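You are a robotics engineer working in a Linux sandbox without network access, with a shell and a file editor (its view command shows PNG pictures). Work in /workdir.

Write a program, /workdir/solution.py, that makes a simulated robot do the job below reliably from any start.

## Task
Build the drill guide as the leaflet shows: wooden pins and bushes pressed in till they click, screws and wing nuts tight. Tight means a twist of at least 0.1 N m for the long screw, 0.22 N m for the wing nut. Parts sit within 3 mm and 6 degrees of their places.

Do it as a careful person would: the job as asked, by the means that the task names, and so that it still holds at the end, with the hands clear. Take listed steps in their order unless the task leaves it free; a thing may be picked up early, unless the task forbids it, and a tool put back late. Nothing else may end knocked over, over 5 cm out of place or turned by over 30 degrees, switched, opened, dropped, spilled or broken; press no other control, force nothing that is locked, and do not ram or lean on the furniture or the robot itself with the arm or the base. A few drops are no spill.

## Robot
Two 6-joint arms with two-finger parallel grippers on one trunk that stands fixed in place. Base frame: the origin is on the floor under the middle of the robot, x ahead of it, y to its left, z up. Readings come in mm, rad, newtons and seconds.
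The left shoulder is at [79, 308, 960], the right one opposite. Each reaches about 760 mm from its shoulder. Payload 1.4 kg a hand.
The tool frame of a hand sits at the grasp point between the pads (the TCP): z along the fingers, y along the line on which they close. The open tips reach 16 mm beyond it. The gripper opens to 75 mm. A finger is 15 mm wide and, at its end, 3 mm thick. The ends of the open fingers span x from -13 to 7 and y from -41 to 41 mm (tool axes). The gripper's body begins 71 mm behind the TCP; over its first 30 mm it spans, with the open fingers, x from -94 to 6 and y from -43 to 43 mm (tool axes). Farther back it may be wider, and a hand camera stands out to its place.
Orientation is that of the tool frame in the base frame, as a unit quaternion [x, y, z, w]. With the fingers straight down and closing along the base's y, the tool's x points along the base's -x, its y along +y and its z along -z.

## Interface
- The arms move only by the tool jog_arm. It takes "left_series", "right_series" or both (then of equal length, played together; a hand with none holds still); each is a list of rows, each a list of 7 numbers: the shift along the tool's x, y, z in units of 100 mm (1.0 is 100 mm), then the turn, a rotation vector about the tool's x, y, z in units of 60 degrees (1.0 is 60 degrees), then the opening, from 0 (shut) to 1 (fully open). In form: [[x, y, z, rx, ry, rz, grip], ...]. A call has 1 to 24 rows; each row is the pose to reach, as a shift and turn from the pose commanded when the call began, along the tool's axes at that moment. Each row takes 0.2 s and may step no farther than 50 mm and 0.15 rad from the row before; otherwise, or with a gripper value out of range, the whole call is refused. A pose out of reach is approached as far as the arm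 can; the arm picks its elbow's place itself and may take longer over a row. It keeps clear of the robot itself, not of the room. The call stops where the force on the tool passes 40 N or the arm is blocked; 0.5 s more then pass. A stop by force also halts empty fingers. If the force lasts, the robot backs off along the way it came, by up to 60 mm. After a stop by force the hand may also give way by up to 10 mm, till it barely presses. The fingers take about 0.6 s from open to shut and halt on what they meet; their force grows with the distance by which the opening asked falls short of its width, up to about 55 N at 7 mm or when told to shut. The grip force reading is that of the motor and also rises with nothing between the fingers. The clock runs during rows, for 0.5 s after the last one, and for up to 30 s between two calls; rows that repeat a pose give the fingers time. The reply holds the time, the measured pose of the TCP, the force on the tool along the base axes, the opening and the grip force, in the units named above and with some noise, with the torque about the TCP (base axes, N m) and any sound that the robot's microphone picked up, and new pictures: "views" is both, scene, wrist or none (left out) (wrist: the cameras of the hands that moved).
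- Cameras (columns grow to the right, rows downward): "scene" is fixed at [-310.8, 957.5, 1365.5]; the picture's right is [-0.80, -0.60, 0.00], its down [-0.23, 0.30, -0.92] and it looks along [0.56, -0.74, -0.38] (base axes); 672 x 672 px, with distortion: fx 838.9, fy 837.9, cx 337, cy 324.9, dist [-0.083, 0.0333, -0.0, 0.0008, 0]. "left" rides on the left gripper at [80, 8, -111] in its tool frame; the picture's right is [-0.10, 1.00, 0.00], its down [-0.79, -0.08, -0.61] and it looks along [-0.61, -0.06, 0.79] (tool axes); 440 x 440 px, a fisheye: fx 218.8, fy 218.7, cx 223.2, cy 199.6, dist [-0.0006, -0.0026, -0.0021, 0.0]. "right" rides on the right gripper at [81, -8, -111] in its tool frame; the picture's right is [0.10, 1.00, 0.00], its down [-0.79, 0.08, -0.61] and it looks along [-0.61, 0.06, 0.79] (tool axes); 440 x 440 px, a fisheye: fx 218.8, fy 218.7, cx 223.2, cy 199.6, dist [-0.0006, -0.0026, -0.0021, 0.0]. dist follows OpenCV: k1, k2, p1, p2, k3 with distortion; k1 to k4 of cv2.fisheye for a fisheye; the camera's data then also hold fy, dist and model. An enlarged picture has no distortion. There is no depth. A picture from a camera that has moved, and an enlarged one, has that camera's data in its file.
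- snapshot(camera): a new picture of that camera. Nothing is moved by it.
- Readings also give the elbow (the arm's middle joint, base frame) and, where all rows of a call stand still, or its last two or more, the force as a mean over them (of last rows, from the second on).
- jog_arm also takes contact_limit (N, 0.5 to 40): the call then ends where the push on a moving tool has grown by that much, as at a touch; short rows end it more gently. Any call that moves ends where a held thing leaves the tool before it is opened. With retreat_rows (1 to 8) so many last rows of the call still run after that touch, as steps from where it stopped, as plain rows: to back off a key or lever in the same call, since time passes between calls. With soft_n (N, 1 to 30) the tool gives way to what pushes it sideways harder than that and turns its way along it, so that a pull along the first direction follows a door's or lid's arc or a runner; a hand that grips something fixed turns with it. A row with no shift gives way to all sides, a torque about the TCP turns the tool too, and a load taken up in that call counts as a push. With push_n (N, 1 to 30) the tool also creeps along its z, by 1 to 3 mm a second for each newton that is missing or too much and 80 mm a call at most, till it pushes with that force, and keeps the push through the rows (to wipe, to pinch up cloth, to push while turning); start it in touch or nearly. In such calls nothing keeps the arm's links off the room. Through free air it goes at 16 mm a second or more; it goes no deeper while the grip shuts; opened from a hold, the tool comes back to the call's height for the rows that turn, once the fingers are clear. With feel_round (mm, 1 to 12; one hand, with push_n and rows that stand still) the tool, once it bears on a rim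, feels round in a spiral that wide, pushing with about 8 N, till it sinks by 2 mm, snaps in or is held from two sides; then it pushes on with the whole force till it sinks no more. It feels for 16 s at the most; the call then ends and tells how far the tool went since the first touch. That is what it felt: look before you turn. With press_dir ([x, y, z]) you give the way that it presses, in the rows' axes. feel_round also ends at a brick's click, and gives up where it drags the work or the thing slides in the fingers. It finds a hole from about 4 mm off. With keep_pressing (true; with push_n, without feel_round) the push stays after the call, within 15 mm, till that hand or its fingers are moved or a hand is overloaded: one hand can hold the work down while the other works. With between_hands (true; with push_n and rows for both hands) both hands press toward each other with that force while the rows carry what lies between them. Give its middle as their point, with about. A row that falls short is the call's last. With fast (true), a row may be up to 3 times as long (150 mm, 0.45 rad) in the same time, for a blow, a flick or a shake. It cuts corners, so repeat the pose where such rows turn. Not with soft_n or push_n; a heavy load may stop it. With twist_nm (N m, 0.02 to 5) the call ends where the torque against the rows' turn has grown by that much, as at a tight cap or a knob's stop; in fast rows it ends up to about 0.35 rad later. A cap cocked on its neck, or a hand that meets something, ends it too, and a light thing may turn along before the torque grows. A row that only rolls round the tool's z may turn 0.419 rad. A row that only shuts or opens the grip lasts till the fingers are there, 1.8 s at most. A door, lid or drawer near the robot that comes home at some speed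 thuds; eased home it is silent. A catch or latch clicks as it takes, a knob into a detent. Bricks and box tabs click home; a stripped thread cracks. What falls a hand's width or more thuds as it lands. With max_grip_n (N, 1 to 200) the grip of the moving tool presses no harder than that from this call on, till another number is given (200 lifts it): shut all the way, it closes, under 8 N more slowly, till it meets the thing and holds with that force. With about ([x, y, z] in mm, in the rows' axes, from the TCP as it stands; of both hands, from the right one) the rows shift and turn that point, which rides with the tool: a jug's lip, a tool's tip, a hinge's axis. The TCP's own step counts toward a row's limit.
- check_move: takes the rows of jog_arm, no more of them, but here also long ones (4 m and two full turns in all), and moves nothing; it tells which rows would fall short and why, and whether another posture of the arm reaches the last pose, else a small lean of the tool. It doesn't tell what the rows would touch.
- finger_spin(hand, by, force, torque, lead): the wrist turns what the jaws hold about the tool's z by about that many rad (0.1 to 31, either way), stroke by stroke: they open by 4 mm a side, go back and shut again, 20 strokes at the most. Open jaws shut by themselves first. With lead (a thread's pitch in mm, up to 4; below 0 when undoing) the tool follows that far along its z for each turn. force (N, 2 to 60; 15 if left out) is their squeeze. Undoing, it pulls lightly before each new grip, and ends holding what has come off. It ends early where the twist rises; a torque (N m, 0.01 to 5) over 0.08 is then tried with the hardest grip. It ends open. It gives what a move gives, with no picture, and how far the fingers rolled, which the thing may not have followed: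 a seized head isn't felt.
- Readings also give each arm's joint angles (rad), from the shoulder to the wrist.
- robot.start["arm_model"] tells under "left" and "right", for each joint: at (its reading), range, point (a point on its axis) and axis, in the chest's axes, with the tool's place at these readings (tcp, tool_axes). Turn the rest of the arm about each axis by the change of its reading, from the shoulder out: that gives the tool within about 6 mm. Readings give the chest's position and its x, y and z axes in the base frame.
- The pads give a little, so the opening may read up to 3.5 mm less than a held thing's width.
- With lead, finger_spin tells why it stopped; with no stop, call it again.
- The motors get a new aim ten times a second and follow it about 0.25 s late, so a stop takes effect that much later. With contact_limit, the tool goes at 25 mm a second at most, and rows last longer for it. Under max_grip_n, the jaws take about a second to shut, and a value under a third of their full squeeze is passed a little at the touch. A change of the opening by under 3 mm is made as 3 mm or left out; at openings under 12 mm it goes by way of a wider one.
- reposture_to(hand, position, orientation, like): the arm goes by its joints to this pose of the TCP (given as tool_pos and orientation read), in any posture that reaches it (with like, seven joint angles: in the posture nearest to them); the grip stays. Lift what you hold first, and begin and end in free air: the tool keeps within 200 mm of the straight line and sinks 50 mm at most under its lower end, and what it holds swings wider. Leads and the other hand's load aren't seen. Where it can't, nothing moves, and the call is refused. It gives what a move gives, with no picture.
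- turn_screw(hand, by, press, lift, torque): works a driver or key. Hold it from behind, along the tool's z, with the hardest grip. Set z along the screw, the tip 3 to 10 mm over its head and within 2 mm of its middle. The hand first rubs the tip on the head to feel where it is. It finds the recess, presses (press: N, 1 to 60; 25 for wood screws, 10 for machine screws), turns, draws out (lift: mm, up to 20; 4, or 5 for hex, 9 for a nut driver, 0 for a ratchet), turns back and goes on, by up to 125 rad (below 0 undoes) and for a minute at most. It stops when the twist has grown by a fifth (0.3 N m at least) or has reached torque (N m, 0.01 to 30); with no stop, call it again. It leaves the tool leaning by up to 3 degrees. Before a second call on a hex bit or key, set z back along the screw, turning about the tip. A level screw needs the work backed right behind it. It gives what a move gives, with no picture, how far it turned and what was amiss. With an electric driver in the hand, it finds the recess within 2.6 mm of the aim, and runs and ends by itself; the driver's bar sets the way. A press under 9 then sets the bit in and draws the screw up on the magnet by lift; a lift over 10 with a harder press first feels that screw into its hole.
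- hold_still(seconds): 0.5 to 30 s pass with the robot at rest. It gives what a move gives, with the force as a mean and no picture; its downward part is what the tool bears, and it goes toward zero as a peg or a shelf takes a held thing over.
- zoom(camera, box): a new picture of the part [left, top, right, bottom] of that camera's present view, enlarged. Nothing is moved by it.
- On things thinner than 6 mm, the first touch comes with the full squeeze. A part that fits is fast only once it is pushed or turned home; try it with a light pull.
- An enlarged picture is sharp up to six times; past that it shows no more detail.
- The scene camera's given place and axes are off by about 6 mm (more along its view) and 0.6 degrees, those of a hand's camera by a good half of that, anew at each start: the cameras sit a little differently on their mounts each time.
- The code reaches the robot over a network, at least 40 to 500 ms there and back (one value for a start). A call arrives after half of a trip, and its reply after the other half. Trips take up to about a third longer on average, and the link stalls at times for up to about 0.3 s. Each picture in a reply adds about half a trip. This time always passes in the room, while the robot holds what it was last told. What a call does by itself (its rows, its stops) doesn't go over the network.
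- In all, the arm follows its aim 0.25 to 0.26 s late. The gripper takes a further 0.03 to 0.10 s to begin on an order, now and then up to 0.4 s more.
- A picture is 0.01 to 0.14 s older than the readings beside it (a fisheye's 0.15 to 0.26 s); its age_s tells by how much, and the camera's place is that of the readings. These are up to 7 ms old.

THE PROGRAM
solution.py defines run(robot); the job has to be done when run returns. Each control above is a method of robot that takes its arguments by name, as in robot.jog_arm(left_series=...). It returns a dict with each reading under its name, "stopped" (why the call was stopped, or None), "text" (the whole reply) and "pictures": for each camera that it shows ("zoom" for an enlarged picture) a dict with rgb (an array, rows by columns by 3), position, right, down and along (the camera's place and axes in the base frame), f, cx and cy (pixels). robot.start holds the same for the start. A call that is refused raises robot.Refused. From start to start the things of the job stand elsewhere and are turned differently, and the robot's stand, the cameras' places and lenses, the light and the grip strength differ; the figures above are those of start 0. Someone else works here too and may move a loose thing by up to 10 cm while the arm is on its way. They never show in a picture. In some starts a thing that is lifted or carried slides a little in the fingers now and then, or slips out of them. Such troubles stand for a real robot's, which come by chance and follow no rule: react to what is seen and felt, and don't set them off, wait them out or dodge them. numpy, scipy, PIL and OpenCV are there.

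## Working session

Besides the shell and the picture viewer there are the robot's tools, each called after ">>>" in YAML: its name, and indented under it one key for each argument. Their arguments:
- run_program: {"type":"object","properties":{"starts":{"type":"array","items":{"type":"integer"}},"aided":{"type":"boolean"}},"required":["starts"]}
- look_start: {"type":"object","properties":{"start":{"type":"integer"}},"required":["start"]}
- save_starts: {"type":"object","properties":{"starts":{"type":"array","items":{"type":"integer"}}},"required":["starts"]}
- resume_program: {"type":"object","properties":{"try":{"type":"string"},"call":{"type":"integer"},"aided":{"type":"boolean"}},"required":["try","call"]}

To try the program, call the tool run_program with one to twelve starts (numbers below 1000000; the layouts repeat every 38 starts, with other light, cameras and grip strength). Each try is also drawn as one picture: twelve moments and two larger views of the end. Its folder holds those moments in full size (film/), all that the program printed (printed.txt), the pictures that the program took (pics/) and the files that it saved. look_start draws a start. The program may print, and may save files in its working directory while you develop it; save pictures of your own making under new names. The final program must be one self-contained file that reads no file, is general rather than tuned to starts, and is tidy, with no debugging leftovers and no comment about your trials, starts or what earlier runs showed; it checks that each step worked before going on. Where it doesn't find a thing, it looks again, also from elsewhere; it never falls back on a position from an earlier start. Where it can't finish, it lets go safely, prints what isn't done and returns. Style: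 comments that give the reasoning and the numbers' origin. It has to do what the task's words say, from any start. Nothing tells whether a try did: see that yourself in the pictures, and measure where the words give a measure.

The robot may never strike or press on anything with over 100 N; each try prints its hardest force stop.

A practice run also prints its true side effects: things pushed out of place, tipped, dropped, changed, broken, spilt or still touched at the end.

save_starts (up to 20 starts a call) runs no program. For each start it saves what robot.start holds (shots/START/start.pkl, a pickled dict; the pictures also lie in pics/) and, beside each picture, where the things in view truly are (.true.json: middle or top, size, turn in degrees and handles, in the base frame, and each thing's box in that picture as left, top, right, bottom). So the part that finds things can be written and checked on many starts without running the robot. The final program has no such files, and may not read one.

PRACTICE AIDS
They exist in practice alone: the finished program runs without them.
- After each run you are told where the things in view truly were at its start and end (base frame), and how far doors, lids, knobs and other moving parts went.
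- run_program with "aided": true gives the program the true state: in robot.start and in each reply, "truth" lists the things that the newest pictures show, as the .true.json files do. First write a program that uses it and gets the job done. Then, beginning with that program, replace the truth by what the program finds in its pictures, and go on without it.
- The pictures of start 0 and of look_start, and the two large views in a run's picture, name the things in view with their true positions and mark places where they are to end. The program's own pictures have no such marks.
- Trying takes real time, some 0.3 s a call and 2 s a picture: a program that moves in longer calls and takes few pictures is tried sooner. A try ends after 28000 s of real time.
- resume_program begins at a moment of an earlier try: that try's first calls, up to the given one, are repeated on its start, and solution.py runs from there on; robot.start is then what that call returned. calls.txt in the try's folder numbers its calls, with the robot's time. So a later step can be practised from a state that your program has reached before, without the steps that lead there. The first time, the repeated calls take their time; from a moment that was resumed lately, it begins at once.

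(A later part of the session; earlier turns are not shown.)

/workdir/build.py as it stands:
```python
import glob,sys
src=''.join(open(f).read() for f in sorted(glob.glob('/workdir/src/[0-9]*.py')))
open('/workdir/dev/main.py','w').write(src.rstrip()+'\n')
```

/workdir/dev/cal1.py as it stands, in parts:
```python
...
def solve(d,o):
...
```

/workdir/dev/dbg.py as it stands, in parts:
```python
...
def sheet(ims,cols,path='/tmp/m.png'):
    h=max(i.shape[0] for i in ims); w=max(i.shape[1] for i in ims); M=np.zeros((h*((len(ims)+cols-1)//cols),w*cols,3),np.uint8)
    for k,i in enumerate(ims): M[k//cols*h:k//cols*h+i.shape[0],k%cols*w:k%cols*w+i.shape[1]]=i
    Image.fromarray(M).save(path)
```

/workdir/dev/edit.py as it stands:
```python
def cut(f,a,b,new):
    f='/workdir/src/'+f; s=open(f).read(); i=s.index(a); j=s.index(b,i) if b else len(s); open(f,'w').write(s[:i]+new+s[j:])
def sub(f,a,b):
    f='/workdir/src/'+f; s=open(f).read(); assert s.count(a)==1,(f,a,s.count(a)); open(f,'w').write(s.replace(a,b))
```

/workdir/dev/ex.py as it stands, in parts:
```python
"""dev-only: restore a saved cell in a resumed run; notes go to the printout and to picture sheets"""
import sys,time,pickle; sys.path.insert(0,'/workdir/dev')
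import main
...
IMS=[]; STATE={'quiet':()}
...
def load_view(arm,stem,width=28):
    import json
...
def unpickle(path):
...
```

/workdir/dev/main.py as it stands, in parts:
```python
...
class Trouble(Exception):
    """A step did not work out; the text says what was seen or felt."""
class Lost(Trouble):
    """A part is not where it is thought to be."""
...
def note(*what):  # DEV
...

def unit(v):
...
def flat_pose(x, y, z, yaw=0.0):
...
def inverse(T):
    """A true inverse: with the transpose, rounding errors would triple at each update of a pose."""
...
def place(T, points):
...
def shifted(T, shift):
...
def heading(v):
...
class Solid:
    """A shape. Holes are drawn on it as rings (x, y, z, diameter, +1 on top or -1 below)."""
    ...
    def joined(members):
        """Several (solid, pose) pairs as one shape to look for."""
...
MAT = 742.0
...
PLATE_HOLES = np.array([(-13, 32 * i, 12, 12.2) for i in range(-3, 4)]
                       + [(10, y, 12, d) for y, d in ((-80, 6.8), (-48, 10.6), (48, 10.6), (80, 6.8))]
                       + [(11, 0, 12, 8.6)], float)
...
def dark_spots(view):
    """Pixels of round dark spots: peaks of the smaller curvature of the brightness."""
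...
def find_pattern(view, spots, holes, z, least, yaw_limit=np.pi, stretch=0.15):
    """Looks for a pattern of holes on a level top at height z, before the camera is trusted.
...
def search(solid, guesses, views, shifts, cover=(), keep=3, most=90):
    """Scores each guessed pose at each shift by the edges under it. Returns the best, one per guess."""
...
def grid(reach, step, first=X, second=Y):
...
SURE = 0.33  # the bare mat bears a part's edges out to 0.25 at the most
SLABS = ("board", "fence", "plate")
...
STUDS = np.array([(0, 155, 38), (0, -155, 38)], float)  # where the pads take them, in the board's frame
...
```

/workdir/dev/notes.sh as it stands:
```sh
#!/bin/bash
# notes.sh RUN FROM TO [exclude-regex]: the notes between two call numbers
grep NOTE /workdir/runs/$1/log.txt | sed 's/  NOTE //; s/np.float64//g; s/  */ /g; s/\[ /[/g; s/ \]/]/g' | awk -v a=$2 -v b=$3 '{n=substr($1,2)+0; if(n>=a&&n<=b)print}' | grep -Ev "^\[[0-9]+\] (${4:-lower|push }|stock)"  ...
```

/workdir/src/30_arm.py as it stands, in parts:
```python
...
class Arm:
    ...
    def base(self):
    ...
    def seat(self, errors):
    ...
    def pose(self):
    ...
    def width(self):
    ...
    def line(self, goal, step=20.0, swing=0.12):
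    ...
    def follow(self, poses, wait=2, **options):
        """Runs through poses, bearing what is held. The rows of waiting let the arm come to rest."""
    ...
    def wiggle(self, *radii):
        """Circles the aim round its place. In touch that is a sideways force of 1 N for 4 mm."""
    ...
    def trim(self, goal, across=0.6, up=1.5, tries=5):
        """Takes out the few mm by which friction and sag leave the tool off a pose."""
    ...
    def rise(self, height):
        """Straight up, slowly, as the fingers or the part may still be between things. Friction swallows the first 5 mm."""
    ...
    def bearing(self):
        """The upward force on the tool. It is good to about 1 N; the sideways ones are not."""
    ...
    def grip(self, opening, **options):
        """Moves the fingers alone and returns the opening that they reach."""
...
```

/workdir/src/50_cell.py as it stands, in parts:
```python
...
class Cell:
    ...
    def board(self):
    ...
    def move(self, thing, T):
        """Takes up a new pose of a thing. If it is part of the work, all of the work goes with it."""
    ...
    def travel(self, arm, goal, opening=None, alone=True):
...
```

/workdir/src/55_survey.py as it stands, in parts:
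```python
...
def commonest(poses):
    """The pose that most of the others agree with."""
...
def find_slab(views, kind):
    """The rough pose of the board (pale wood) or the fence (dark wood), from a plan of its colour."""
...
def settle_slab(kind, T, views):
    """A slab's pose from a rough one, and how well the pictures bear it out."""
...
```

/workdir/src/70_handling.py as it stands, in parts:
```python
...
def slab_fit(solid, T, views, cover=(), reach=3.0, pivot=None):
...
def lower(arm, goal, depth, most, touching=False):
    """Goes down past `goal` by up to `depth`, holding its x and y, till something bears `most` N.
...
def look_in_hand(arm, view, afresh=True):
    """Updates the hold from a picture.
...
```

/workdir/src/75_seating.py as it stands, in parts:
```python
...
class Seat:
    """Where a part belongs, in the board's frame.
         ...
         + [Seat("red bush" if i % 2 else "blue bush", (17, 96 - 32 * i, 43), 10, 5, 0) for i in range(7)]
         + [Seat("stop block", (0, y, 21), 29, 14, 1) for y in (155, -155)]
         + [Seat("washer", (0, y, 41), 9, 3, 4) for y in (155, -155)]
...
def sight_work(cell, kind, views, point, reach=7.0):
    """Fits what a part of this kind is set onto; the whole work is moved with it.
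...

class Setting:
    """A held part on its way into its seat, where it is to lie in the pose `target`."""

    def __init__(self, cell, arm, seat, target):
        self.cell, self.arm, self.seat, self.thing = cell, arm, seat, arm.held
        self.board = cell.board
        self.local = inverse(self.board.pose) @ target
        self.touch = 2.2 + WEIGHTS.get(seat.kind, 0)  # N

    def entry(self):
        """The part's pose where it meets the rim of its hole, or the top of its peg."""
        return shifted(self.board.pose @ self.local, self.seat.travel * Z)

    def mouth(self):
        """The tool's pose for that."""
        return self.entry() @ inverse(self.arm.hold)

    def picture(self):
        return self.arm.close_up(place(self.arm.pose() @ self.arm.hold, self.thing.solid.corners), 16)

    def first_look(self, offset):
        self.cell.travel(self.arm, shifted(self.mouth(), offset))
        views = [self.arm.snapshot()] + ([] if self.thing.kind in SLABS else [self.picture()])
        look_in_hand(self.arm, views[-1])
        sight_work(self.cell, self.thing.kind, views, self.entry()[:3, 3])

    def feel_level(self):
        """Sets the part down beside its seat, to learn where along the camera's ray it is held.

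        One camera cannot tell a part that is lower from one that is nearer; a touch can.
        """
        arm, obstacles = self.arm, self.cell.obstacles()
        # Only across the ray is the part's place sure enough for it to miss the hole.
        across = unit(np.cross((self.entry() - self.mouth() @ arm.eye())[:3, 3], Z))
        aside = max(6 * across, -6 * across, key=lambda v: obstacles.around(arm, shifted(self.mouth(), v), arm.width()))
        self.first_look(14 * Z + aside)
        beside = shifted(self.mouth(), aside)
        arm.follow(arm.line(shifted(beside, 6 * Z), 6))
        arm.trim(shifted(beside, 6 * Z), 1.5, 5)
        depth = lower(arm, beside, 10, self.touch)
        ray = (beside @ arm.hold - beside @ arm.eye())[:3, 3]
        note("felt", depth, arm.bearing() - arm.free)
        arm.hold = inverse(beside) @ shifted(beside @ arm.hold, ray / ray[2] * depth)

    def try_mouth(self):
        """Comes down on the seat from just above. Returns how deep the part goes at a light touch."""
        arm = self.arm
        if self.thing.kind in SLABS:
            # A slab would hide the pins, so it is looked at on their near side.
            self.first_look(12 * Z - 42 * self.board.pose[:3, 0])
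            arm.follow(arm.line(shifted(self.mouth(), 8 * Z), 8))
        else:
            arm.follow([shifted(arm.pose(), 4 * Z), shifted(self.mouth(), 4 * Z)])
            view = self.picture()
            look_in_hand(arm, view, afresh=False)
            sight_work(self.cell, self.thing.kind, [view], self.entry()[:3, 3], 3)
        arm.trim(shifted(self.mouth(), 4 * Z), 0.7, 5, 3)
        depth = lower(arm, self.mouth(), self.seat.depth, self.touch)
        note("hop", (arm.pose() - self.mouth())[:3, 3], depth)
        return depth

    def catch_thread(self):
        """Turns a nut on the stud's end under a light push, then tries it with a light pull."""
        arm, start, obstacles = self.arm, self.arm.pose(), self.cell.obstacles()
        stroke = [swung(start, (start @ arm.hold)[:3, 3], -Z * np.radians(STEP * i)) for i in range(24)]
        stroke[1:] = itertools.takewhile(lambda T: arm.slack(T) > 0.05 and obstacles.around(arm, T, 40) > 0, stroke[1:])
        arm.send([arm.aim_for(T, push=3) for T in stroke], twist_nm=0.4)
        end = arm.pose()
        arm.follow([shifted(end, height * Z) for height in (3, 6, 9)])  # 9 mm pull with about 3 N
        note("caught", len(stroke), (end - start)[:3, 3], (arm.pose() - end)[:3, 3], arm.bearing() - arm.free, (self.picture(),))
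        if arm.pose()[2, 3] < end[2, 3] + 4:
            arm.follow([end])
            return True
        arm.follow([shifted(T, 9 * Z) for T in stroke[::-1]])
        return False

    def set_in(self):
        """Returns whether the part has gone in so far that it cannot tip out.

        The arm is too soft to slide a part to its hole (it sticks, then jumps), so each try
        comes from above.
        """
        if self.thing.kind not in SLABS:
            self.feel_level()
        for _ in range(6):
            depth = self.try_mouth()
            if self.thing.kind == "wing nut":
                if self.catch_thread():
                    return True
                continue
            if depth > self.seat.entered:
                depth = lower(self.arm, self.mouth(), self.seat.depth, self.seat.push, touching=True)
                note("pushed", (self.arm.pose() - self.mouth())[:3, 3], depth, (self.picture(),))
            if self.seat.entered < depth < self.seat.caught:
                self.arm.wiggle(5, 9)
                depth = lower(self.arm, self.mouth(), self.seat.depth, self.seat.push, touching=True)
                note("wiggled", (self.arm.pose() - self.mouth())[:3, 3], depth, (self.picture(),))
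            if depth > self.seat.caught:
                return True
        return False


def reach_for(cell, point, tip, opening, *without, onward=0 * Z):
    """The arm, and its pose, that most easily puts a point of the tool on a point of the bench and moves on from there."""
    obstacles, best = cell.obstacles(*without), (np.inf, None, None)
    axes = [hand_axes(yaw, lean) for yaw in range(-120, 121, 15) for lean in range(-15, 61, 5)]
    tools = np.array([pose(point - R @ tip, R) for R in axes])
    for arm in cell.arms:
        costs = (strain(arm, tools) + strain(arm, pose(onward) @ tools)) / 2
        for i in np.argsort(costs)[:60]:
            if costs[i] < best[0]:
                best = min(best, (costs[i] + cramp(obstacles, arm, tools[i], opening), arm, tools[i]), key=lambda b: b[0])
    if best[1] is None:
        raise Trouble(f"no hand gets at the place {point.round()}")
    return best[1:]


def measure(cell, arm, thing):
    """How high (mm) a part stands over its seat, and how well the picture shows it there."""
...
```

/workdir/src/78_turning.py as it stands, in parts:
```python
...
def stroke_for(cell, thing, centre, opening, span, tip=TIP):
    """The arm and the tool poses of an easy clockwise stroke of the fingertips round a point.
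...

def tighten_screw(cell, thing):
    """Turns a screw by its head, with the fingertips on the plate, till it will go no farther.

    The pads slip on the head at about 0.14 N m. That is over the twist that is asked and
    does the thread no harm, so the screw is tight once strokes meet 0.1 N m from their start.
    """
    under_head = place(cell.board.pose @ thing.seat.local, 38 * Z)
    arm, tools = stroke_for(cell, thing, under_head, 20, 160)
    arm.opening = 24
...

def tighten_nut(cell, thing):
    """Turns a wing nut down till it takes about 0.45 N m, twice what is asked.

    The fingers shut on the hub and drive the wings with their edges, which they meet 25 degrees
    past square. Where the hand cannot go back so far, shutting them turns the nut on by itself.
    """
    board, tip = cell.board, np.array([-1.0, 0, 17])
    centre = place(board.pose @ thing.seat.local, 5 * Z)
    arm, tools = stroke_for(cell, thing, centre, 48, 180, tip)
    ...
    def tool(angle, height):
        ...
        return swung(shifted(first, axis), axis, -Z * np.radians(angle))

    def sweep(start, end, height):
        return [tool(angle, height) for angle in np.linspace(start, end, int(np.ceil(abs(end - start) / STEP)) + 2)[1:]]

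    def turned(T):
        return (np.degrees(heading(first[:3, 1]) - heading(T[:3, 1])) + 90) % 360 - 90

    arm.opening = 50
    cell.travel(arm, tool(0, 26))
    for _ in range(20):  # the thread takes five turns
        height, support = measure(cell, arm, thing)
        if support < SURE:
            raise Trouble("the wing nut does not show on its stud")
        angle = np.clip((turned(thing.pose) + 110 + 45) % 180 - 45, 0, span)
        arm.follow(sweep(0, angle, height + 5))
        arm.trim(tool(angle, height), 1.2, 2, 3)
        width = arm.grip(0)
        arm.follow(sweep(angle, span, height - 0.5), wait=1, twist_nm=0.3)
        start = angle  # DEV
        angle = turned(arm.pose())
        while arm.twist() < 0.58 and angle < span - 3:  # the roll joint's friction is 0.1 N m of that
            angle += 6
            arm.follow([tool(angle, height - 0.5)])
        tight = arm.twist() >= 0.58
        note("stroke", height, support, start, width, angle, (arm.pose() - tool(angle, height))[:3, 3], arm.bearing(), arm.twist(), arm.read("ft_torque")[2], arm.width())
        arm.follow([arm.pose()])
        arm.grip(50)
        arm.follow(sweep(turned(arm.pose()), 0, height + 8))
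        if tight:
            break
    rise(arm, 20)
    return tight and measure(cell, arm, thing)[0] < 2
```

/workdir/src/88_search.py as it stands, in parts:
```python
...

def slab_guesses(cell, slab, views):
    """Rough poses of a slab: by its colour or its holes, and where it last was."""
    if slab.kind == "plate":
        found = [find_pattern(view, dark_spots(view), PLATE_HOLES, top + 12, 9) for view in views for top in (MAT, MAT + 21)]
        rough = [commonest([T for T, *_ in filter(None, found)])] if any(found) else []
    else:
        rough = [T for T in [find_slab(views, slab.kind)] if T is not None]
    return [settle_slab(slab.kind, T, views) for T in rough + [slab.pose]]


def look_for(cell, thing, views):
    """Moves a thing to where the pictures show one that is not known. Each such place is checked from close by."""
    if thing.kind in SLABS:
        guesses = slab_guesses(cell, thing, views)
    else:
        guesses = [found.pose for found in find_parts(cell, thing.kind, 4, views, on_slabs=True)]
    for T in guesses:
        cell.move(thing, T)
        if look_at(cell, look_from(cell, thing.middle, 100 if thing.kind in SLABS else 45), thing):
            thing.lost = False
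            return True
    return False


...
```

```bash
cd /workdir && cat > /tmp/e1.py <<'EOF'
import sys; sys.path.insert(0,'/workdir/dev')
from edit import *
cut('78_turning.py','def tighten_screw','def tighten_nut','''def pivot_of(start, end):
    """The upright axis round which one pose has turned into another."""
    motion = end @ inverse(start)
    return np.r_[np.linalg.solve(np.eye(2) - motion[:2, :2], motion[:2, 3] + motion[:2, 2] * start[2, 3]), 0]


def tighten_screw(cell, thing):
    """Turns a screw by its head, with the fingertips on the plate, till it will go no farther.

    The pads slip on the head at about 0.14 N m. That is over the twist that is asked and
    does the thread no harm, so the screw is tight once strokes meet 0.1 N m near their start.
    """
    under_head = place(cell.board.pose @ thing.seat.local, 38 * Z)
    arm, tools = stroke_for(cell, thing, under_head, 20, 160)
    cell.travel(arm, shifted(tools[0], 20 * Z), 24)
    measure(cell, arm, thing)
    axis = place(cell.board.pose @ thing.seat.local, 38 * Z)
    tools = pose(axis - under_head) @ tools
    arm.opening = 20
    arm.follow(arm.line(shifted(tools[0], 7 * Z), 5))
    arm.trim(shifted(tools[0], 7 * Z), up=4)
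    tools = pose(-Z * lower(arm, tools[0], 5, 1.8)) @ tools
    drift, stops = np.zeros(3), 0
    for _ in range(26):  # the thread takes six turns
        pressed = pose(drift - 1.5 * Z) @ tools
        if arm.grip(0) < 8:  # the head reads 9.3 mm
            break
        start = arm.pose()
        stopped = arm.follow(pressed[1:], wait=0, twist_nm=0.1)
        reached = int(np.argmin([gap(arm.pose(), T)[1] for T in tools]))
        note("stroke", arm.width(), reached, drift, (start - tools[0])[:3, 3], (arm.pose() - tools[reached])[:3, 3], arm.bearing(), bool(stopped))
        if arm.width() < 8:
            break
        stops = stops + 1 if stopped and reached < 6 else 0
        if stopped:
            arm.follow(pressed[reached:reached + 4])
        elif reached > 11:  # the head has led the hand round its true axis
            drift = np.clip(drift + 0.6 * (pivot_of(start, arm.pose()) - axis * (1, 1, 0) - drift), -3, 3)
        if stops == 3:
            break
        arm.grip(20)
        first = shifted(tools[0], drift)
        arm.follow([*(pose(drift - 1.5 * Z) @ tools)[reached:0:-2], shifted(first, -1.5 * Z)], fast=True)
        arm.trim(first, 1.5, 9, 2)
        if arm.pose()[2, 3] > first[2, 3] + 1:
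            lower(arm, first, 0.5, 1.8)
    arm.grip(20)
    arm.rise(20)
    return stops == 3 and measure(cell, arm, thing)[0] < 2


''')
sub('78_turning.py','''    arm.opening = 50
    cell.travel(arm, tool(0, 26))
''','''    cell.travel(arm, tool(0, 26), 50)
''')
sub('78_turning.py','''        arm.follow(sweep(turned(arm.pose()), 0, height + 8))
        if tight:
            break
    rise(arm, 20)
''','''        if tight:
            break
        arm.follow(sweep(turned(arm.pose()), 0, height + 8)[::-2][::-1], fast=True)
    arm.rise(26)
''')
sub('78_turning.py','''        arm.follow(sweep(0, angle, height + 5))
''','''        arm.follow(sweep(0, angle, height + 5))
''')

# ---- Setting
cut('75_seating.py','class Setting:','    def picture(self)','''class Setting:
    """A held part on its way into its seat, where it is to lie in the pose `target`."""

    SPOTS = grid(4, 0.4)

    def __init__(self, cell, arm, seat, target):
        self.cell, self.arm, self.seat, self.thing = cell, arm, seat, arm.held
        self.board = cell.board
        self.local = inverse(self.board.pose) @ target
        self.touch = 2.2 + WEIGHTS.get(seat.kind, 0)  # N
        self.felt = np.zeros(3)  # by so much a touch has shown the pictures to be off
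        self.tried = np.zeros((0, 3))  # where, beside the hole as it is seen, the part has come down
        self.lead = 0.5 * unit((target[:3, 3] - arm.base()) * (1, 1, 0))  # how far from its aim it lands

    def entry(self):
        """The part's pose where it meets the rim of its hole, or the top of its peg."""
        return shifted(self.board.pose @ self.local, self.seat.travel * Z)

    def mouth(self):
        """The tool's pose for that."""
        return shifted(self.entry() @ inverse(self.arm.hold), self.felt)

    def likeliest_spot(self):
        """The hole is within some 1.5 mm of where it is seen, and mostly takes a part that lands within 1 mm."""
        def near(points):
            return np.exp(-0.5 * ((self.SPOTS[:, None] - points) ** 2).sum(-1))

        belief = np.exp(-0.5 * (self.SPOTS ** 2).sum(1) / 1.5 ** 2) * (1 - 0.8 * near(self.tried)).prod(1)
        return self.SPOTS[(near(self.SPOTS) @ belief).argmax()]

''')
sub('75_seating.py','''        sight_work(self.cell, self.thing.kind, views, self.entry()[:3, 3])

''','''        if sight_work(self.cell, self.thing.kind, views, self.entry()[:3, 3]) < 0.6 and seek_work(self.cell, views[:1]) > 8:
            raise Trouble("the board is not where it was seen")

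''')
sub('75_seating.py','''        arm.hold = inverse(beside) @ shifted(beside @ arm.hold, ray / ray[2] * depth)
''','''        if depth < -7:
            raise Lost(self.thing, "touches sooner than it could as it was taken")
        self.felt = self.felt - ray / ray[2] * depth
''')
cut('75_seating.py','    def try_mouth','    def catch_thread','''    def try_mouth(self, spot):
        """Comes down on the seat from just above. Returns where it lands, and how deep it goes at a light touch."""
        arm = self.arm
        if self.thing.kind in SLABS:
            # A slab would hide the pins, so it is looked at on their near side.
            self.first_look(12 * Z - 42 * self.board.pose[:3, 0])
            arm.follow(arm.line(shifted(self.mouth(), 8 * Z), 8))
        else:
            arm.follow([shifted(arm.pose(), 4 * Z), shifted(self.mouth(), 4 * Z)])
            view = self.picture()
            look_in_hand(arm, view, afresh=False)
            sight_work(self.cell, self.thing.kind, [view], self.entry()[:3, 3], 3)
        aim = shifted(self.mouth(), spot - self.lead)
        arm.trim(shifted(aim, 4 * Z), 0.7, 5, 3)
        depth = lower(arm, aim, self.seat.depth, self.touch)
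        landed = (arm.pose() - self.mouth())[:3, 3] * (1, 1, 0)
        note("hop", (arm.pose() - self.mouth())[:3, 3], depth, spot, self.lead)
        self.tried = np.vstack([self.tried, landed])
        self.lead = np.clip(self.lead + 0.6 * (landed - spot), -2.5, 2.5)
        return shifted(self.mouth(), landed), depth

''')
cut('75_seating.py','''        for _ in range(6):
            depth = self.try_mouth()''','def reach_for','''        for attempt in range(6):
            hole, depth = self.try_mouth(self.likeliest_spot() if attempt else np.zeros(3))
            if self.thing.kind == "wing nut":
                if self.catch_thread():
                    return True
                continue
            if depth > self.seat.entered:
                depth = lower(self.arm, hole, self.seat.depth, self.seat.push, touching=True)
                note("pushed", (self.arm.pose() - self.mouth())[:3, 3], depth, (self.picture(),))
            if self.seat.entered < depth < self.seat.caught:
                self.arm.wiggle(5, 9)
                depth = lower(self.arm, hole, self.seat.depth, self.seat.push, touching=True)
                note("wiggled", (self.arm.pose() - self.mouth())[:3, 3], depth, (self.picture(),))
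            if depth > self.seat.caught:
                return True
        self.arm.rise(12)
        return False


''')
sub('75_seating.py','Seat("stop block", (0, y, 21), 29, 14, 1)','Seat("stop block", (-0.4, y, 21), 29, 6, 1)')
EOF
python /tmp/e1.py; dev/notes.sh 072_start14 1900 2200 | cut -c1-150 | head -50; sed -n 1,60p src/40_views.py
```

```text
[1900] hop [0.1 0.3 -28.6] 27.93
[1904] pushed [-0.6 0.5 -29.4] 27.18 #286
[1908] work stop block 0.56 [-1.2 1.3 0.] -0.46 #287
[1908] high stop block 0.87 [0.3 0.6 -0.3] #288
[1908] DONE 14 stop block t=3108 cpu=206
[1908] plan washer [475. -362. 753.] 0 [(6.6, 'r', 21, True)]
[1911] look washer 0.85 [0.1 -1.5 0.] 0.00 #289
[1919] grip 21.00 24 [0.7 0.2 -0.5] [1.2 0.4 0.1]
[1924] in hand washer 0.85 [-0.2 -0.3 1.3] [-0. -0.7 -0.2] #290
[1924] work washer 0.68 [0.4 -1. 0.] -0.69 #291
[1933] felt -2.10 3.80
[1935] in hand washer 0.88 [0. 0. 0.] [-0.3 -1.3 -0.1] #292
[1935] work washer 0.88 [3. -0.7 0.] -0.87 #293
[1944] hop [0.9 0.4 -1.1] 0.26
[1946] in hand washer 0.87 [0. 0. 0.] [-0.1 -0.1 -0.1] #294
[1946] work washer 0.65 [-0.9 -0.5 0.] -0.66 #295
[1954] hop [-0.2 0.1 -7.1] 7.00
[1955] pushed [-0.2 0.1 -7.1] 7.00 #296
[1958] work washer 0.52 [-0.8 1.6 0.] -0.60 #297
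[1958] high washer 0.90 [-0.6 -0.9 0.6] #298
[1958] DONE 15 washer t=3172 cpu=209
[1958] plan washer [475. -422. 753.] 0 [(6.2, 'r', 15, True)]
[1961] look washer 0.82 [-1.1 -0.9 0.] 0.00 #299
[1971] grip 21.80 24 [0.6 -0.6 1.1] [0.1 0.3 0.3]
[1974] in hand washer 0.88 [-0.4 -0.1 1.] [0.1 -0.1 0.3] #300
[1983] plan washer [479.5 -418.1 753.] 0 [(6.2, 'r', 15, True)]
[1985] look washer 0.32 [-6.9 1.2 0.] 0.33 #301
[1985] TROUBLE the washer is not where it was seen
[2067] look washer 0.21 [-1.4 -0.4 0.] 0.00 #302
[2069] look washer 0.18 [-9.6 -0.1 0.] 0.00 #303
[2071] look washer 0.12 [-4.9 9.1 0.] 0.00 #304
[2075] look washer 0.09 [8.6 -1.5 0.] 0.00 #305
[2075] TROUBLE the washer is nowhere to be seen
[2148] look washer 0.17 [-8.2 -2.7 0.] 0.00 #306
[2150] look washer 0.20 [-1.4 -0.5 0.] 0.00 #307
[2150] TROUBLE no washer is to be seen
# ======================================================================================
# Pictures
# ======================================================================================

def camera_pose(picture):
    axes = np.c_[picture["right"], picture["down"], picture["along"]]
    return pose(picture["position"], Rotation.from_matrix(axes).as_matrix())


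def bent(lens, angle):
    return angle * (1 + sum(k * angle ** (2 * i + 2) for i, k in enumerate(lens["dist"])))


def centre_of(lens):
    """cx and cy count from the picture's corner, arrays from the middle of the first pixel."""
    return np.array([lens["cx"], lens["cy"]]) - 0.5


def project(lens, points):
    """Pixels of points given in the camera's frame."""
    if lens.get("model") == "fisheye":
        off_axis = np.maximum(np.hypot(points[:, 0], points[:, 1]), 1e-9)
        scale = bent(lens, np.arctan2(off_axis, points[:, 2])) / off_axis
    else:
        scale = 1 / np.maximum(points[:, 2], 1e-3)
    return points[:, :2] * scale[:, None] * (lens["f"], lens.get("fy", lens["f"])) + centre_of(lens)


class View:
    """A picture of a hand camera, with the camera's true pose."""

    def __init__(self, arm, picture):
        self.arm, self.lens, self.rgb = arm, picture, picture["rgb"]
        self.q = joints_for(shifted(camera_pose(picture), -arm.foot) @ inverse(arm.mount))
        self.torques = weight_torques(self.q)
        self.opening, self.field = arm.width(), None
        self.hand = [faces_of(piece) for piece in finger_pieces(self.opening) + HAND_PIECES]
        self.update()

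    def update(self):
        """Takes up the arm's present calibration."""
        self.tool = self.arm.flange(self.q, self.torques, self.arm.errors)
        self.pose = self.tool @ self.arm.eye()
        self.eye = self.pose[:3, 3]

    def pixels(self, points):
        return project(self.lens, place(inverse(self.pose), points))

    def rays(self, pixels):
        lens = self.lens
        flat = (pixels - centre_of(lens)) / (lens["f"], lens.get("fy", lens["f"]))
        radius = angle = np.linalg.norm(flat, axis=1)
        if lens.get("model") == "fisheye":
            for _ in range(3):
                angle = angle + radius - bent(lens, angle)
        else:
            angle = np.arctan(radius)
        return np.c_[unit(flat) * np.sin(angle)[:, None], np.cos(angle)] @ self.pose[:3, :3].T

    def on_plane(self, pixels, z):
```

```bash
cd /workdir && dev/notes.sh 072_start4 2061 2400 | cut -c1-150 | grep -v "in hand\|hop" | head -30; ls runs/072_start4/pics | tail -150 | grep png | tr '\n' ' '; sed -n 140,191p src/10_geometry.py; sed -n 95,205p src/60_parts.py
```

```text
[2063] work stop block 0.33 [1.6 -0.1 0.] 0.81 #364
[2072] work stop block 0.30 [2.3 0.4 0.] -0.12 #366
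[2078] TROUBLE the stop block does not go in
[2090] plan stop block [591.6 -427.6 752.1] 0 [(2.9, 'r', 15, True), (-2.7, 'r', 9, False)]
[2092] look stop block 0.88 [-1.7 0.5 -0.1] 0.00 #368
[2098] grip 48.10 49 [0.1 -0.3 1.3] [-0.3 -0.1 0.]
[2110] plan stop block [589.7 -402.4 752.1] 0 [(0.0, 'r', 15, True)]
[2112] look stop block 0.90 [-1.6 1.3 0.] 0.37 #370
[2118] grip 35.20 36 [0.2 1.2 -0.7] [-0.2 -0.1 0.3]
[2122] work stop block 0.49 [3.2 3.8 0.] 0.57 #372
[2131] felt -10.92 2.90
[2133] TROUBLE the stop block does not sit in the fingers as it was taken
[2159] look stop block 0.91 [0.2 1.9 -0.] 0.00 #374
[2159] plan stop block [577.2 -426. 752.] 0 [(0.0, 'r', 15, True)]
[2161] look stop block 0.85 [-0.7 -0. 0.] 0.00 #375
[2172] grip 35.20 36 [-0.4 -0.4 1.] [0.2 0.3 0.3]
[2176] work stop block 0.52 [-0.6 6.3 0.] 0.03 #377
[2186] felt -2.51 4.20
[2188] work stop block 0.27 [1.9 0.2 0.] -0.03 #379
[2196] work stop block 0.25 [5.5 -0.3 0.] -0.02 #381
[2202] work stop block 0.08 [4.3 1.1 0.] 0.03 #383
[2209] work stop block 0.33 [-0.3 0.7 0.] 0.01 #385
[2215] work stop block 0.25 [1.2 1.6 0.] -0.00 #387
[2222] work stop block 0.27 [0.7 2. 0.] 0.16 #389
[2230] work stop block 0.53 [0.1 -6. 0.] -0.05 #391
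[2235] felt 1.89 2.70
[2237] work stop block 0.24 [-3.8 -1.2 0.] -0.22 #393
[2244] work stop block 0.20 [-2. -2.7 0.] 0.62 #395
[2250] work stop block 0.13 [-2.4 1.6 0.] -0.19 #397
[2256] work stop block 0.17 [-2.2 1.4 0.] -0.08 #399
2623_zoom.png 2630_zoom.png 2639_zoom.png 2646_zoom.png 2653_zoom.png 265_right.png 2660_zoom.png 2667_zoom.png 2674_zoom.png 280_zoom.png 284_right.png 288_zoom.png 293_zoom.png 304_left.png 305_zoom.png 317_zoom.png 325_zoom.png 334_zoom.png 344_zoom.png 351_zoom.png 360_zoom.png 368_left.png 369_zoom.png 381_zoom.png 390_zoom.png 399_zoom.png 410_zoom.png 419_zoom.png 428_zoom.png 436_zoom.png 445_zoom.png 458_left.png 459_zoom.png 472_zoom.png 481_zoom.png 489_zoom.png 497_zoom.png 504_zoom.png 510_zoom.png 519_left.png 520_zoom.png 531_zoom.png 541_zoom.png 550_zoom.png 559_zoom.png 571_zoom.png 578_zoom.png 586_zoom.png 597_zoom.png 599_zoom.png 601_zoom.png 610_zoom.png 624_zoom.png 634_right.png 635_zoom.png 645_zoom.png 654_zoom.png 657_zoom.png 662_zoom.png 698_zoom.png 700_zoom.png 702_zoom.png 777_zoom.png 780_zoom.png 792_zoom.png 804_zoom.png 815_right.png 816_zoom.png 827_zoom.png 835_zoom.png 846_zoom.png 849_zoom.png 852_zoom.png 951_zoom.png 953_zoom.png     return hidden


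class Solid:
    """A shape. Holes are drawn on it as rings (x, y, z, diameter, +1 on top or -1 below)."""

    def __init__(self, pieces, rings=(), spacing=1.2):
        self.parts, self.corners = pieces, np.vstack(pieces)
        self.skin = np.vstack([skin(piece, 4 * spacing) for piece in pieces])
        self.pieces = [faces_of(piece) for piece in pieces]
        self.low, self.high = self.corners.min(0), self.corners.max(0)
        self.middle = (self.low + self.high) / 2
        self.radius = np.linalg.norm(self.corners - self.middle, axis=1).max()
        edges = []
        for piece in pieces:
            hull = ConvexHull(piece)
            for i, k in itertools.product(range(len(hull.simplices)), range(3)):
                j = hull.neighbors[i, k]
                first, second = hull.equations[[i, j], :3]
                if i < j and first @ second < 0.9999:
                    a, b = piece[np.delete(hull.simplices[i], k)]
                    edges.append((a, b, first, second, first @ second < 0.8))
        for x, y, z, diameter, side in rings:
            rim = circle(diameter / 2, z, x, y, 20)
            edges += [(a, b, Z * side, Z * side, True) for a, b in zip(rim, np.roll(rim, 1, 0))]
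        rows = []
        for a, b, first, second, sharp in edges:
            count = int(np.ceil(np.linalg.norm(b - a) / spacing))
            rows += [np.r_[a + (b - a) * (i + 0.5) / count, unit(b - a), first, second, sharp]
                     for i in range(count)]
        self.samples = np.array(rows)

    @staticmethod
    def joined(members):
        """Several (solid, pose) pairs as one shape to look for."""
        whole = copy.copy(SOLIDS["washer"])
        whole.pieces = [faces @ inverse(T) for solid, T in members for faces in solid.pieces]
        whole.samples = np.vstack([np.c_[place(T, solid.samples[:, :3]),
                                         (solid.samples[:, 3:12].reshape(-1, 3, 3) @ T[:3, :3].T).reshape(-1, 9),
                                         solid.samples[:, 12]] for solid, T in members])
        return whole

    def edges(self, eye):
        """Points and directions on the outline and on the sharp edges that face the eye."""
        point, along, first, second = np.split(self.samples[:, :12], 4, axis=1)
        facing = [((eye - point) * normal).sum(1) > 0 for normal in (first, second)]
        seen = (facing[0] ^ facing[1]) | (facing[0] & (self.samples[:, 12] > 0))
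        point, along = point[seen], along[seen]
        seen = ~screened(point, eye, self.pieces) if len(self.pieces) > 1 else slice(None)
        return point[seen], along[seen]


            for other, there in cover:
                seen &= ~screened(place(inverse(there), points), place(inverse(there), view.eye), other.pieces)
            columns, rows = np.rint(view.pixels(points[seen])).astype(int).T
            colours += list(painted(kind, np.log(view.rgb[rows, columns] + 8.0), glare=0.25))
    colour = np.sum(colours) / (len(colours) + 1) if kind in PAINTED else 1
    return support * np.sqrt(min(np.mean(shares) / 0.8, 1)) * min(0.15 + colour, 1)


def recognise(cell, kind, middle, views, shifts, thing=None):
    """The rest pose near a place that the pictures bear out best, and how sure that is."""
    solid, cover = SOLIDS[kind], neighbours(cell, thing, middle)
    others = cell.obstacles(thing)

    def refined(T):
        # A part's size in a picture is a poor guide to its range (3 % are 4 mm): what it rests on tells that.
        ray = unit(sum(unit(middle - view.eye) for view in views))
        T, support = fit(solid, T, views, resting_freedom(kind, T, [ray]), 2, cover)
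        if 0.5 < tilt_of(T) < 12:  # nothing rests at so slight a tilt
            return refined(let_down(cell, kind, swung(T, place(T, solid.middle), np.cross(T[:3, 2], Z)), thing))
        farther = (let_down(cell, kind, T, thing) - T)[2, 3] / ray[2]
        rests = shifted(T, ray * farther)
        # The camera's place is good to some 3 mm, so the part may seem that far inside something.
        inside = max(-others.clearance(place(rests, solid.skin)) - 3, 0)
        balanced = kind == "wing nut" and abs(T[2, 1]) < 0.15 and tilt_of(T) > 75  # level wings are rare
        return rests, sureness(kind, T, support, views, cover) - 0.08 * inside - 0.03 * max(abs(farther) - 6, 0) - 0.04 * balanced

    guesses = search(solid, rest_poses(cell, kind, middle, thing), views, shifts, cover, keep=12)
    if thing:
        guesses += search(solid, [let_down(cell, kind, thing.pose, thing)], views, shifts, cover)
    return max(map(refined, guesses), key=lambda result: result[1])


def peaks(values, spacing, least, most):
    """The highest values of a plan, a spacing apart, with their places."""
    values, found = values.copy(), []
    while len(found) < most and values.max() > least:
        i, j = np.unravel_index(values.argmax(), values.shape)
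        found.append((values[i, j], np.array([PLAN_X[i], PLAN_Y[j], 0])))
        cv2.circle(values, (int(j), int(i)), spacing, 0, -1)
    return found


def disc(size):
    return cv2.getStructuringElement(cv2.MORPH_ELLIPSE, (size, size))


def gleams(plan, seen):
    """0 to 1 for bare metal: it is bluer than the mat, and has narrow highlights, as no shadow has."""
    # What runs on for 70 mm along x or y is the mat's edge or grain, so it is taken away.
    odd = [plan - median_filter(plan[::2, ::2], size).repeat(2, 0).repeat(2, 1)[:, :len(PLAN_Y)]
           for size in ((35, 1, 1), (1, 35, 1))]
    hue = np.min([cv2.GaussianBlur(d @ (-0.4, -0.6, 1), (0, 0), 0.8) for d in odd], 0)
    narrow = cv2.morphologyEx(np.float32(np.where(seen, plan[..., 1], 3)), cv2.MORPH_TOPHAT, disc(9))
    highlight = np.min([narrow] + [abs(d[..., 1]) for d in odd], 0)
    seen = seen & (PLAN_X[:, None] > MAT_X[0] + 1) & (PLAN_Y > MAT_Y[0] + 3) & (plan @ (-1, 0, 1) < 0.5)
    return np.float32(np.clip(np.maximum(hue, 0) / 0.07 + highlight / 0.3 - 0.2, 0, 1) * seen)


def likely_places(cell, kind, views, most, slab=None):
    """Where a plan of the mat, or of a slab's top, shows a kind's colour or, for bare metal, a gleam of its shape."""
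    level = slab.pieces[0][:, 2].max() if slab else MAT
    known = [piece for thing in cell.things for piece in thing.pieces if piece[:, 2].max() > level + 1]
    plan, seen = mosaic(views, level + (4 if kind == "screw" else 10), known + FURNITURE)
    if slab:
        seen &= distance_plan(slab.pieces[:1]) < 1
    return [(likeness, point + Z * (level + 10)) for likeness, point in likely_cells(kind, plan * seen[..., None] if slab else plan, seen, most)]


def likely_cells(kind, plan, seen, most):
    if kind in ("wing nut", "washer"):
        return peaks(cv2.GaussianBlur(gleams(plan, seen), (0, 0), 7), 28, 0.15, most)
    if kind == "screw":
        values, streaks = gleams(plan, seen), []
        x, y = np.mgrid[-20:21, -20:21]
        for yaw in np.radians(np.arange(0, 180, 12)):
            along, across = abs(x * np.cos(yaw) + y * np.sin(yaw)), abs(y * np.cos(yaw) - x * np.sin(yaw))
            bar, flanks = (along < 17) & (across < 2.6), (along < 14) & (across > 6) & (across < 12)
            streaks.append(cv2.filter2D(values, -1, np.float32(bar / bar.sum() - 1.5 * flanks / flanks.sum())))
        return peaks(np.max(streaks, 0), 22, 0.12, most)
    colour = painted(kind, plan)
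    # Stop blocks and red bushes differ in size: only a block, its hole filled, holds a 31 mm disc.
    wide = cv2.morphologyEx(np.uint8(binary_fill_holes(colour)), cv2.MORPH_OPEN, disc(31))
    colour = wide if kind == "stop block" else colour & (cv2.dilate(wide, disc(25)) == 0)
    size = 12 if kind == "stop block" else 5
    return peaks(cv2.GaussianBlur(np.float32(colour), (0, 0), size), 3 * size, 0.2, most)


def best_views(views, point, count=3):
    around = point + circle(12, 0, count=6)
    merit = [view.shows(around).mean() ** 2 * view.scale(point) * unit(view.eye - point)[2] for view in views]
    return [views[i] for i in np.argsort(merit)[::-1][:count] if merit[i] > 0.6 * max(merit) > 0]


def find_parts(cell, kind, count, views, on_slabs=False):
    """Up to `count` parts of a kind that the cell does not know of yet, the clearest first."""
    found, places = [], likely_places(cell, kind, views, count + 3)
    for slab in (thing for thing in cell.things if on_slabs and thing.kind in SLABS):
        places += likely_places(cell, kind, views, 2, slab)
    for likeness, middle in places:
        chosen = best_views(views, middle)
        if chosen:
            T, support = recognise(cell, kind, middle, chosen, grid(10, 1.5))
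            found.append((likeness * support, T))
    things = []
    for _, T in sorted(found, key=lambda result: -result[0]):
        thing = Thing(kind, T)
        if all(np.linalg.norm(thing.middle - other.middle) > 14 for other in things + cell.things):
            things.append(thing)
    return things[:count]
```

```bash
cd /workdir && cat > /tmp/e2.py <<'EOF'
import sys; sys.path.insert(0,'/workdir/dev')
from edit import *
cut('88_search.py','def slab_guesses','def look_for','''def seek_work(cell, views):
    """Looks for the board, with the slabs that are built onto it, up to 10 cm from its known place.

    Returns how far (mm) it is found to have moved.
    """
    board = cell.board
    slabs = [thing for thing in cell.things if thing is board or thing.seat and thing.kind in SLABS]
    solid = Solid.joined([(thing.solid, inverse(board.pose) @ thing.pose) for thing in slabs])
    cover = [(arm.held.solid, arm.pose() @ arm.hold) for arm in cell.arms if arm.held]
    guesses = [board.pose @ flat_pose(*point, yaw) for point in grid(90, 30) for yaw in np.radians(np.arange(-12, 13, 3))]
    guesses = search(solid, guesses, views, grid(18, 3), cover, keep=5, most=120)
    T, support = max((slab_fit(solid, T, views, cover, 4) for T in guesses), key=lambda result: result[1])
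    known = slab_fit(solid, board.pose, views, cover)[1]
    note("seek", (views[0], solid, T), support, known, (T - board.pose)[:3, 3], np.degrees(heading(T[:3, 0])))
    if support < max(known + 0.1, SURE):
        return 0.0
    moved = np.linalg.norm(place(T, STUDS) - place(board.pose, STUDS), axis=1).max()
    cell.move(board, T)
    return moved


def slab_guesses(cell, slab, views):
    """Poses of a slab, the best borne out first: by its colour or its holes, and where it last was."""
    if slab.kind == "plate":
        found = [[find_pattern(view, dark_spots(view), PLATE_HOLES, top + 12, 9) for view in views] for top in (MAT, MAT + 21)]
        rough = [commonest([T for T, *_ in filter(None, level)]) for level in found if any(level)]
    else:
        rough = [T for T in [find_slab(views, slab.kind)] if T is not None]
    settled = [settle_slab(slab.kind, T, views) for T in rough + [slab.pose]]
    return [T for T, _ in sorted(settled, key=lambda result: -result[1])]


''')
EOF
python /tmp/e2.py; python build.py; ls runs/072_start4/pics | grep "right.png" | sort -n | tail -22 | tr '\n' ' '; grep -n "snapshot" runs/072_start4/log.txt | tail -22 | cut -d: -f2 | cut -d' ' -f1 | tr '\n' ' '; tail -3 runs/072_start4/printed.txt; cat dev/dbg.py
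```

```text
2017_right.png 2019_right.png 2021_right.png 2023_right.png 2042_right.png 2099_right.png 2196_right.png 2227_right.png 2229_right.png 2231_right.png 2233_right.png 2251_right.png 2305_right.png 2372_right.png 2432_right.png 2509_right.png 2540_right.png 2542_right.png 2544_right.png 2546_right.png 2561_right.png 2622_right.png 1943 1945 1947 1949 1968 2024 2121 2151 2153 2155 2157 2175 2229 2295 2355 2432 2462 2464 2466 2468 2483 2544 [2594] TROUBLE the stop block does not go in
[2604] SAY Not done: stop block, washer, washer, wing nut, wing nut, index pin.
[2604] END t=3790 cpu=228
import pickle,glob,sys,time,os
import main
from main import *
from PIL import Image
np.set_printoptions(precision=2,suppress=True,linewidth=170)
class R: pass
def fake(s):
    r=R(); r.start=pickle.load(open(f'/workdir/shots/{s}/start.pkl','rb')); latest=dict(r.start)
    return [Arm(r,h,latest) for h in('left','right')]
def draw(view,items=(),up=1,text=None,gain=None):
    im=view.rgb.copy()
    if gain: im=np.clip(255*(im/255.)**gain,0,255).astype(np.uint8)
    if up!=1: im=cv2.resize(im,None,fx=up,fy=up,interpolation=cv2.INTER_CUBIC)
    for it in items:
        solid,T=it[:2]; col=it[2] if len(it)>2 else (0,255,0)
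        p,_=visible_edges(solid,T,view,it[3] if len(it)>3 else (),600)
        for u in (view.pixels(place(T,p))+.5)*up-.5: cv2.circle(im,tuple(np.rint(u).astype(int).tolist()),0 if up==1 else 1,col,-1)
    if text: cv2.putText(im,text,(3,14),0,.45,(255,255,0))
    return im
def sheet(ims,cols,path='/tmp/m.png'):
    h=max(i.shape[0] for i in ims); w=max(i.shape[1] for i in ims); M=np.zeros((h*((len(ims)+cols-1)//cols),w*cols,3),np.uint8)
    for k,i in enumerate(ims): M[k//cols*h:k//cols*h+i.shape[0],k%cols*w:k%cols*w+i.shape[1]]=i
    Image.fromarray(M).save(path)
```

```bash
cd /workdir && cat > /tmp/t1.py <<'EOF'
import sys; sys.path.insert(0,'/workdir/dev')
from ex import *
STATE['quiet']=()
os.chdir('/tmp')
ims=[]
for stems in (['2196'],['2251'],['2372'],['2622'],['2227','2229','2231','2233'],['2540','2542','2544','2546']):
    cell=unpickle('/workdir/runs/072_start4/s13.pk')['cell']
    views=[load_view(cell.right,f'/workdir/runs/072_start4/pics/{s}_right',35 if len(stems)==1 else 75) for s in stems]
    t=time.time(); print(stems,seek_work(cell,views),'%.1fs'%(time.time()-t), cell.board.pose[:2,3])
    if len(stems)>1:
        cell=unpickle('/workdir/runs/072_start4/s13.pk')['cell']
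        print([ (T[:2,3],np.degrees(heading(T[:3,0])).round(1)) for T in slab_guesses(cell,cell.board,views)])
sheet(IMS,3)
EOF
OMP_NUM_THREADS=1 python /tmp/t1.py
```

```text
[] seek 0.59 0.47 [ -0.4 -27.1   0.4] 0.49 #0
['2196'] 27.26653949947179 2.7s [ 566.5 -144. ]
[] seek 0.62 0.42 [  0.1 -20.    0.5] -0.15 #1
['2251'] 20.055923891297287 2.7s [ 567. -137.]
[] seek 0.60 0.43 [  0.  -19.7   0.4] -0.10 #2
['2372'] 19.75421012238626 2.7s [ 567.  -136.7]
[] seek 0.58 0.43 [  1.  -20.7   0.5] -0.16 #3
['2622'] 20.73416056153153 2.7s [ 567.9 -137.6]
[] seek 0.61 0.31 [  1.6 -29.   -0.2] 0.01 #4
['2227', '2229', '2231', '2233'] 29.161806911574093 9.2s [ 568.5 -146. ]
[(array([ 576.1, -132.1]), np.float64(-2.3)), (array([ 575.4, -157.4]), np.float64(-29.3))]
[] seek 0.61 0.33 [  0.5 -20.5   0.2] -0.12 #5
['2540', '2542', '2544', '2546'] 20.574508842818567 9.9s [ 567.4 -137.5]
[(array([ 569.6, -137.6]), np.float64(-0.9)), (array([ 566.7, -131.8]), np.float64(0.2))]
```

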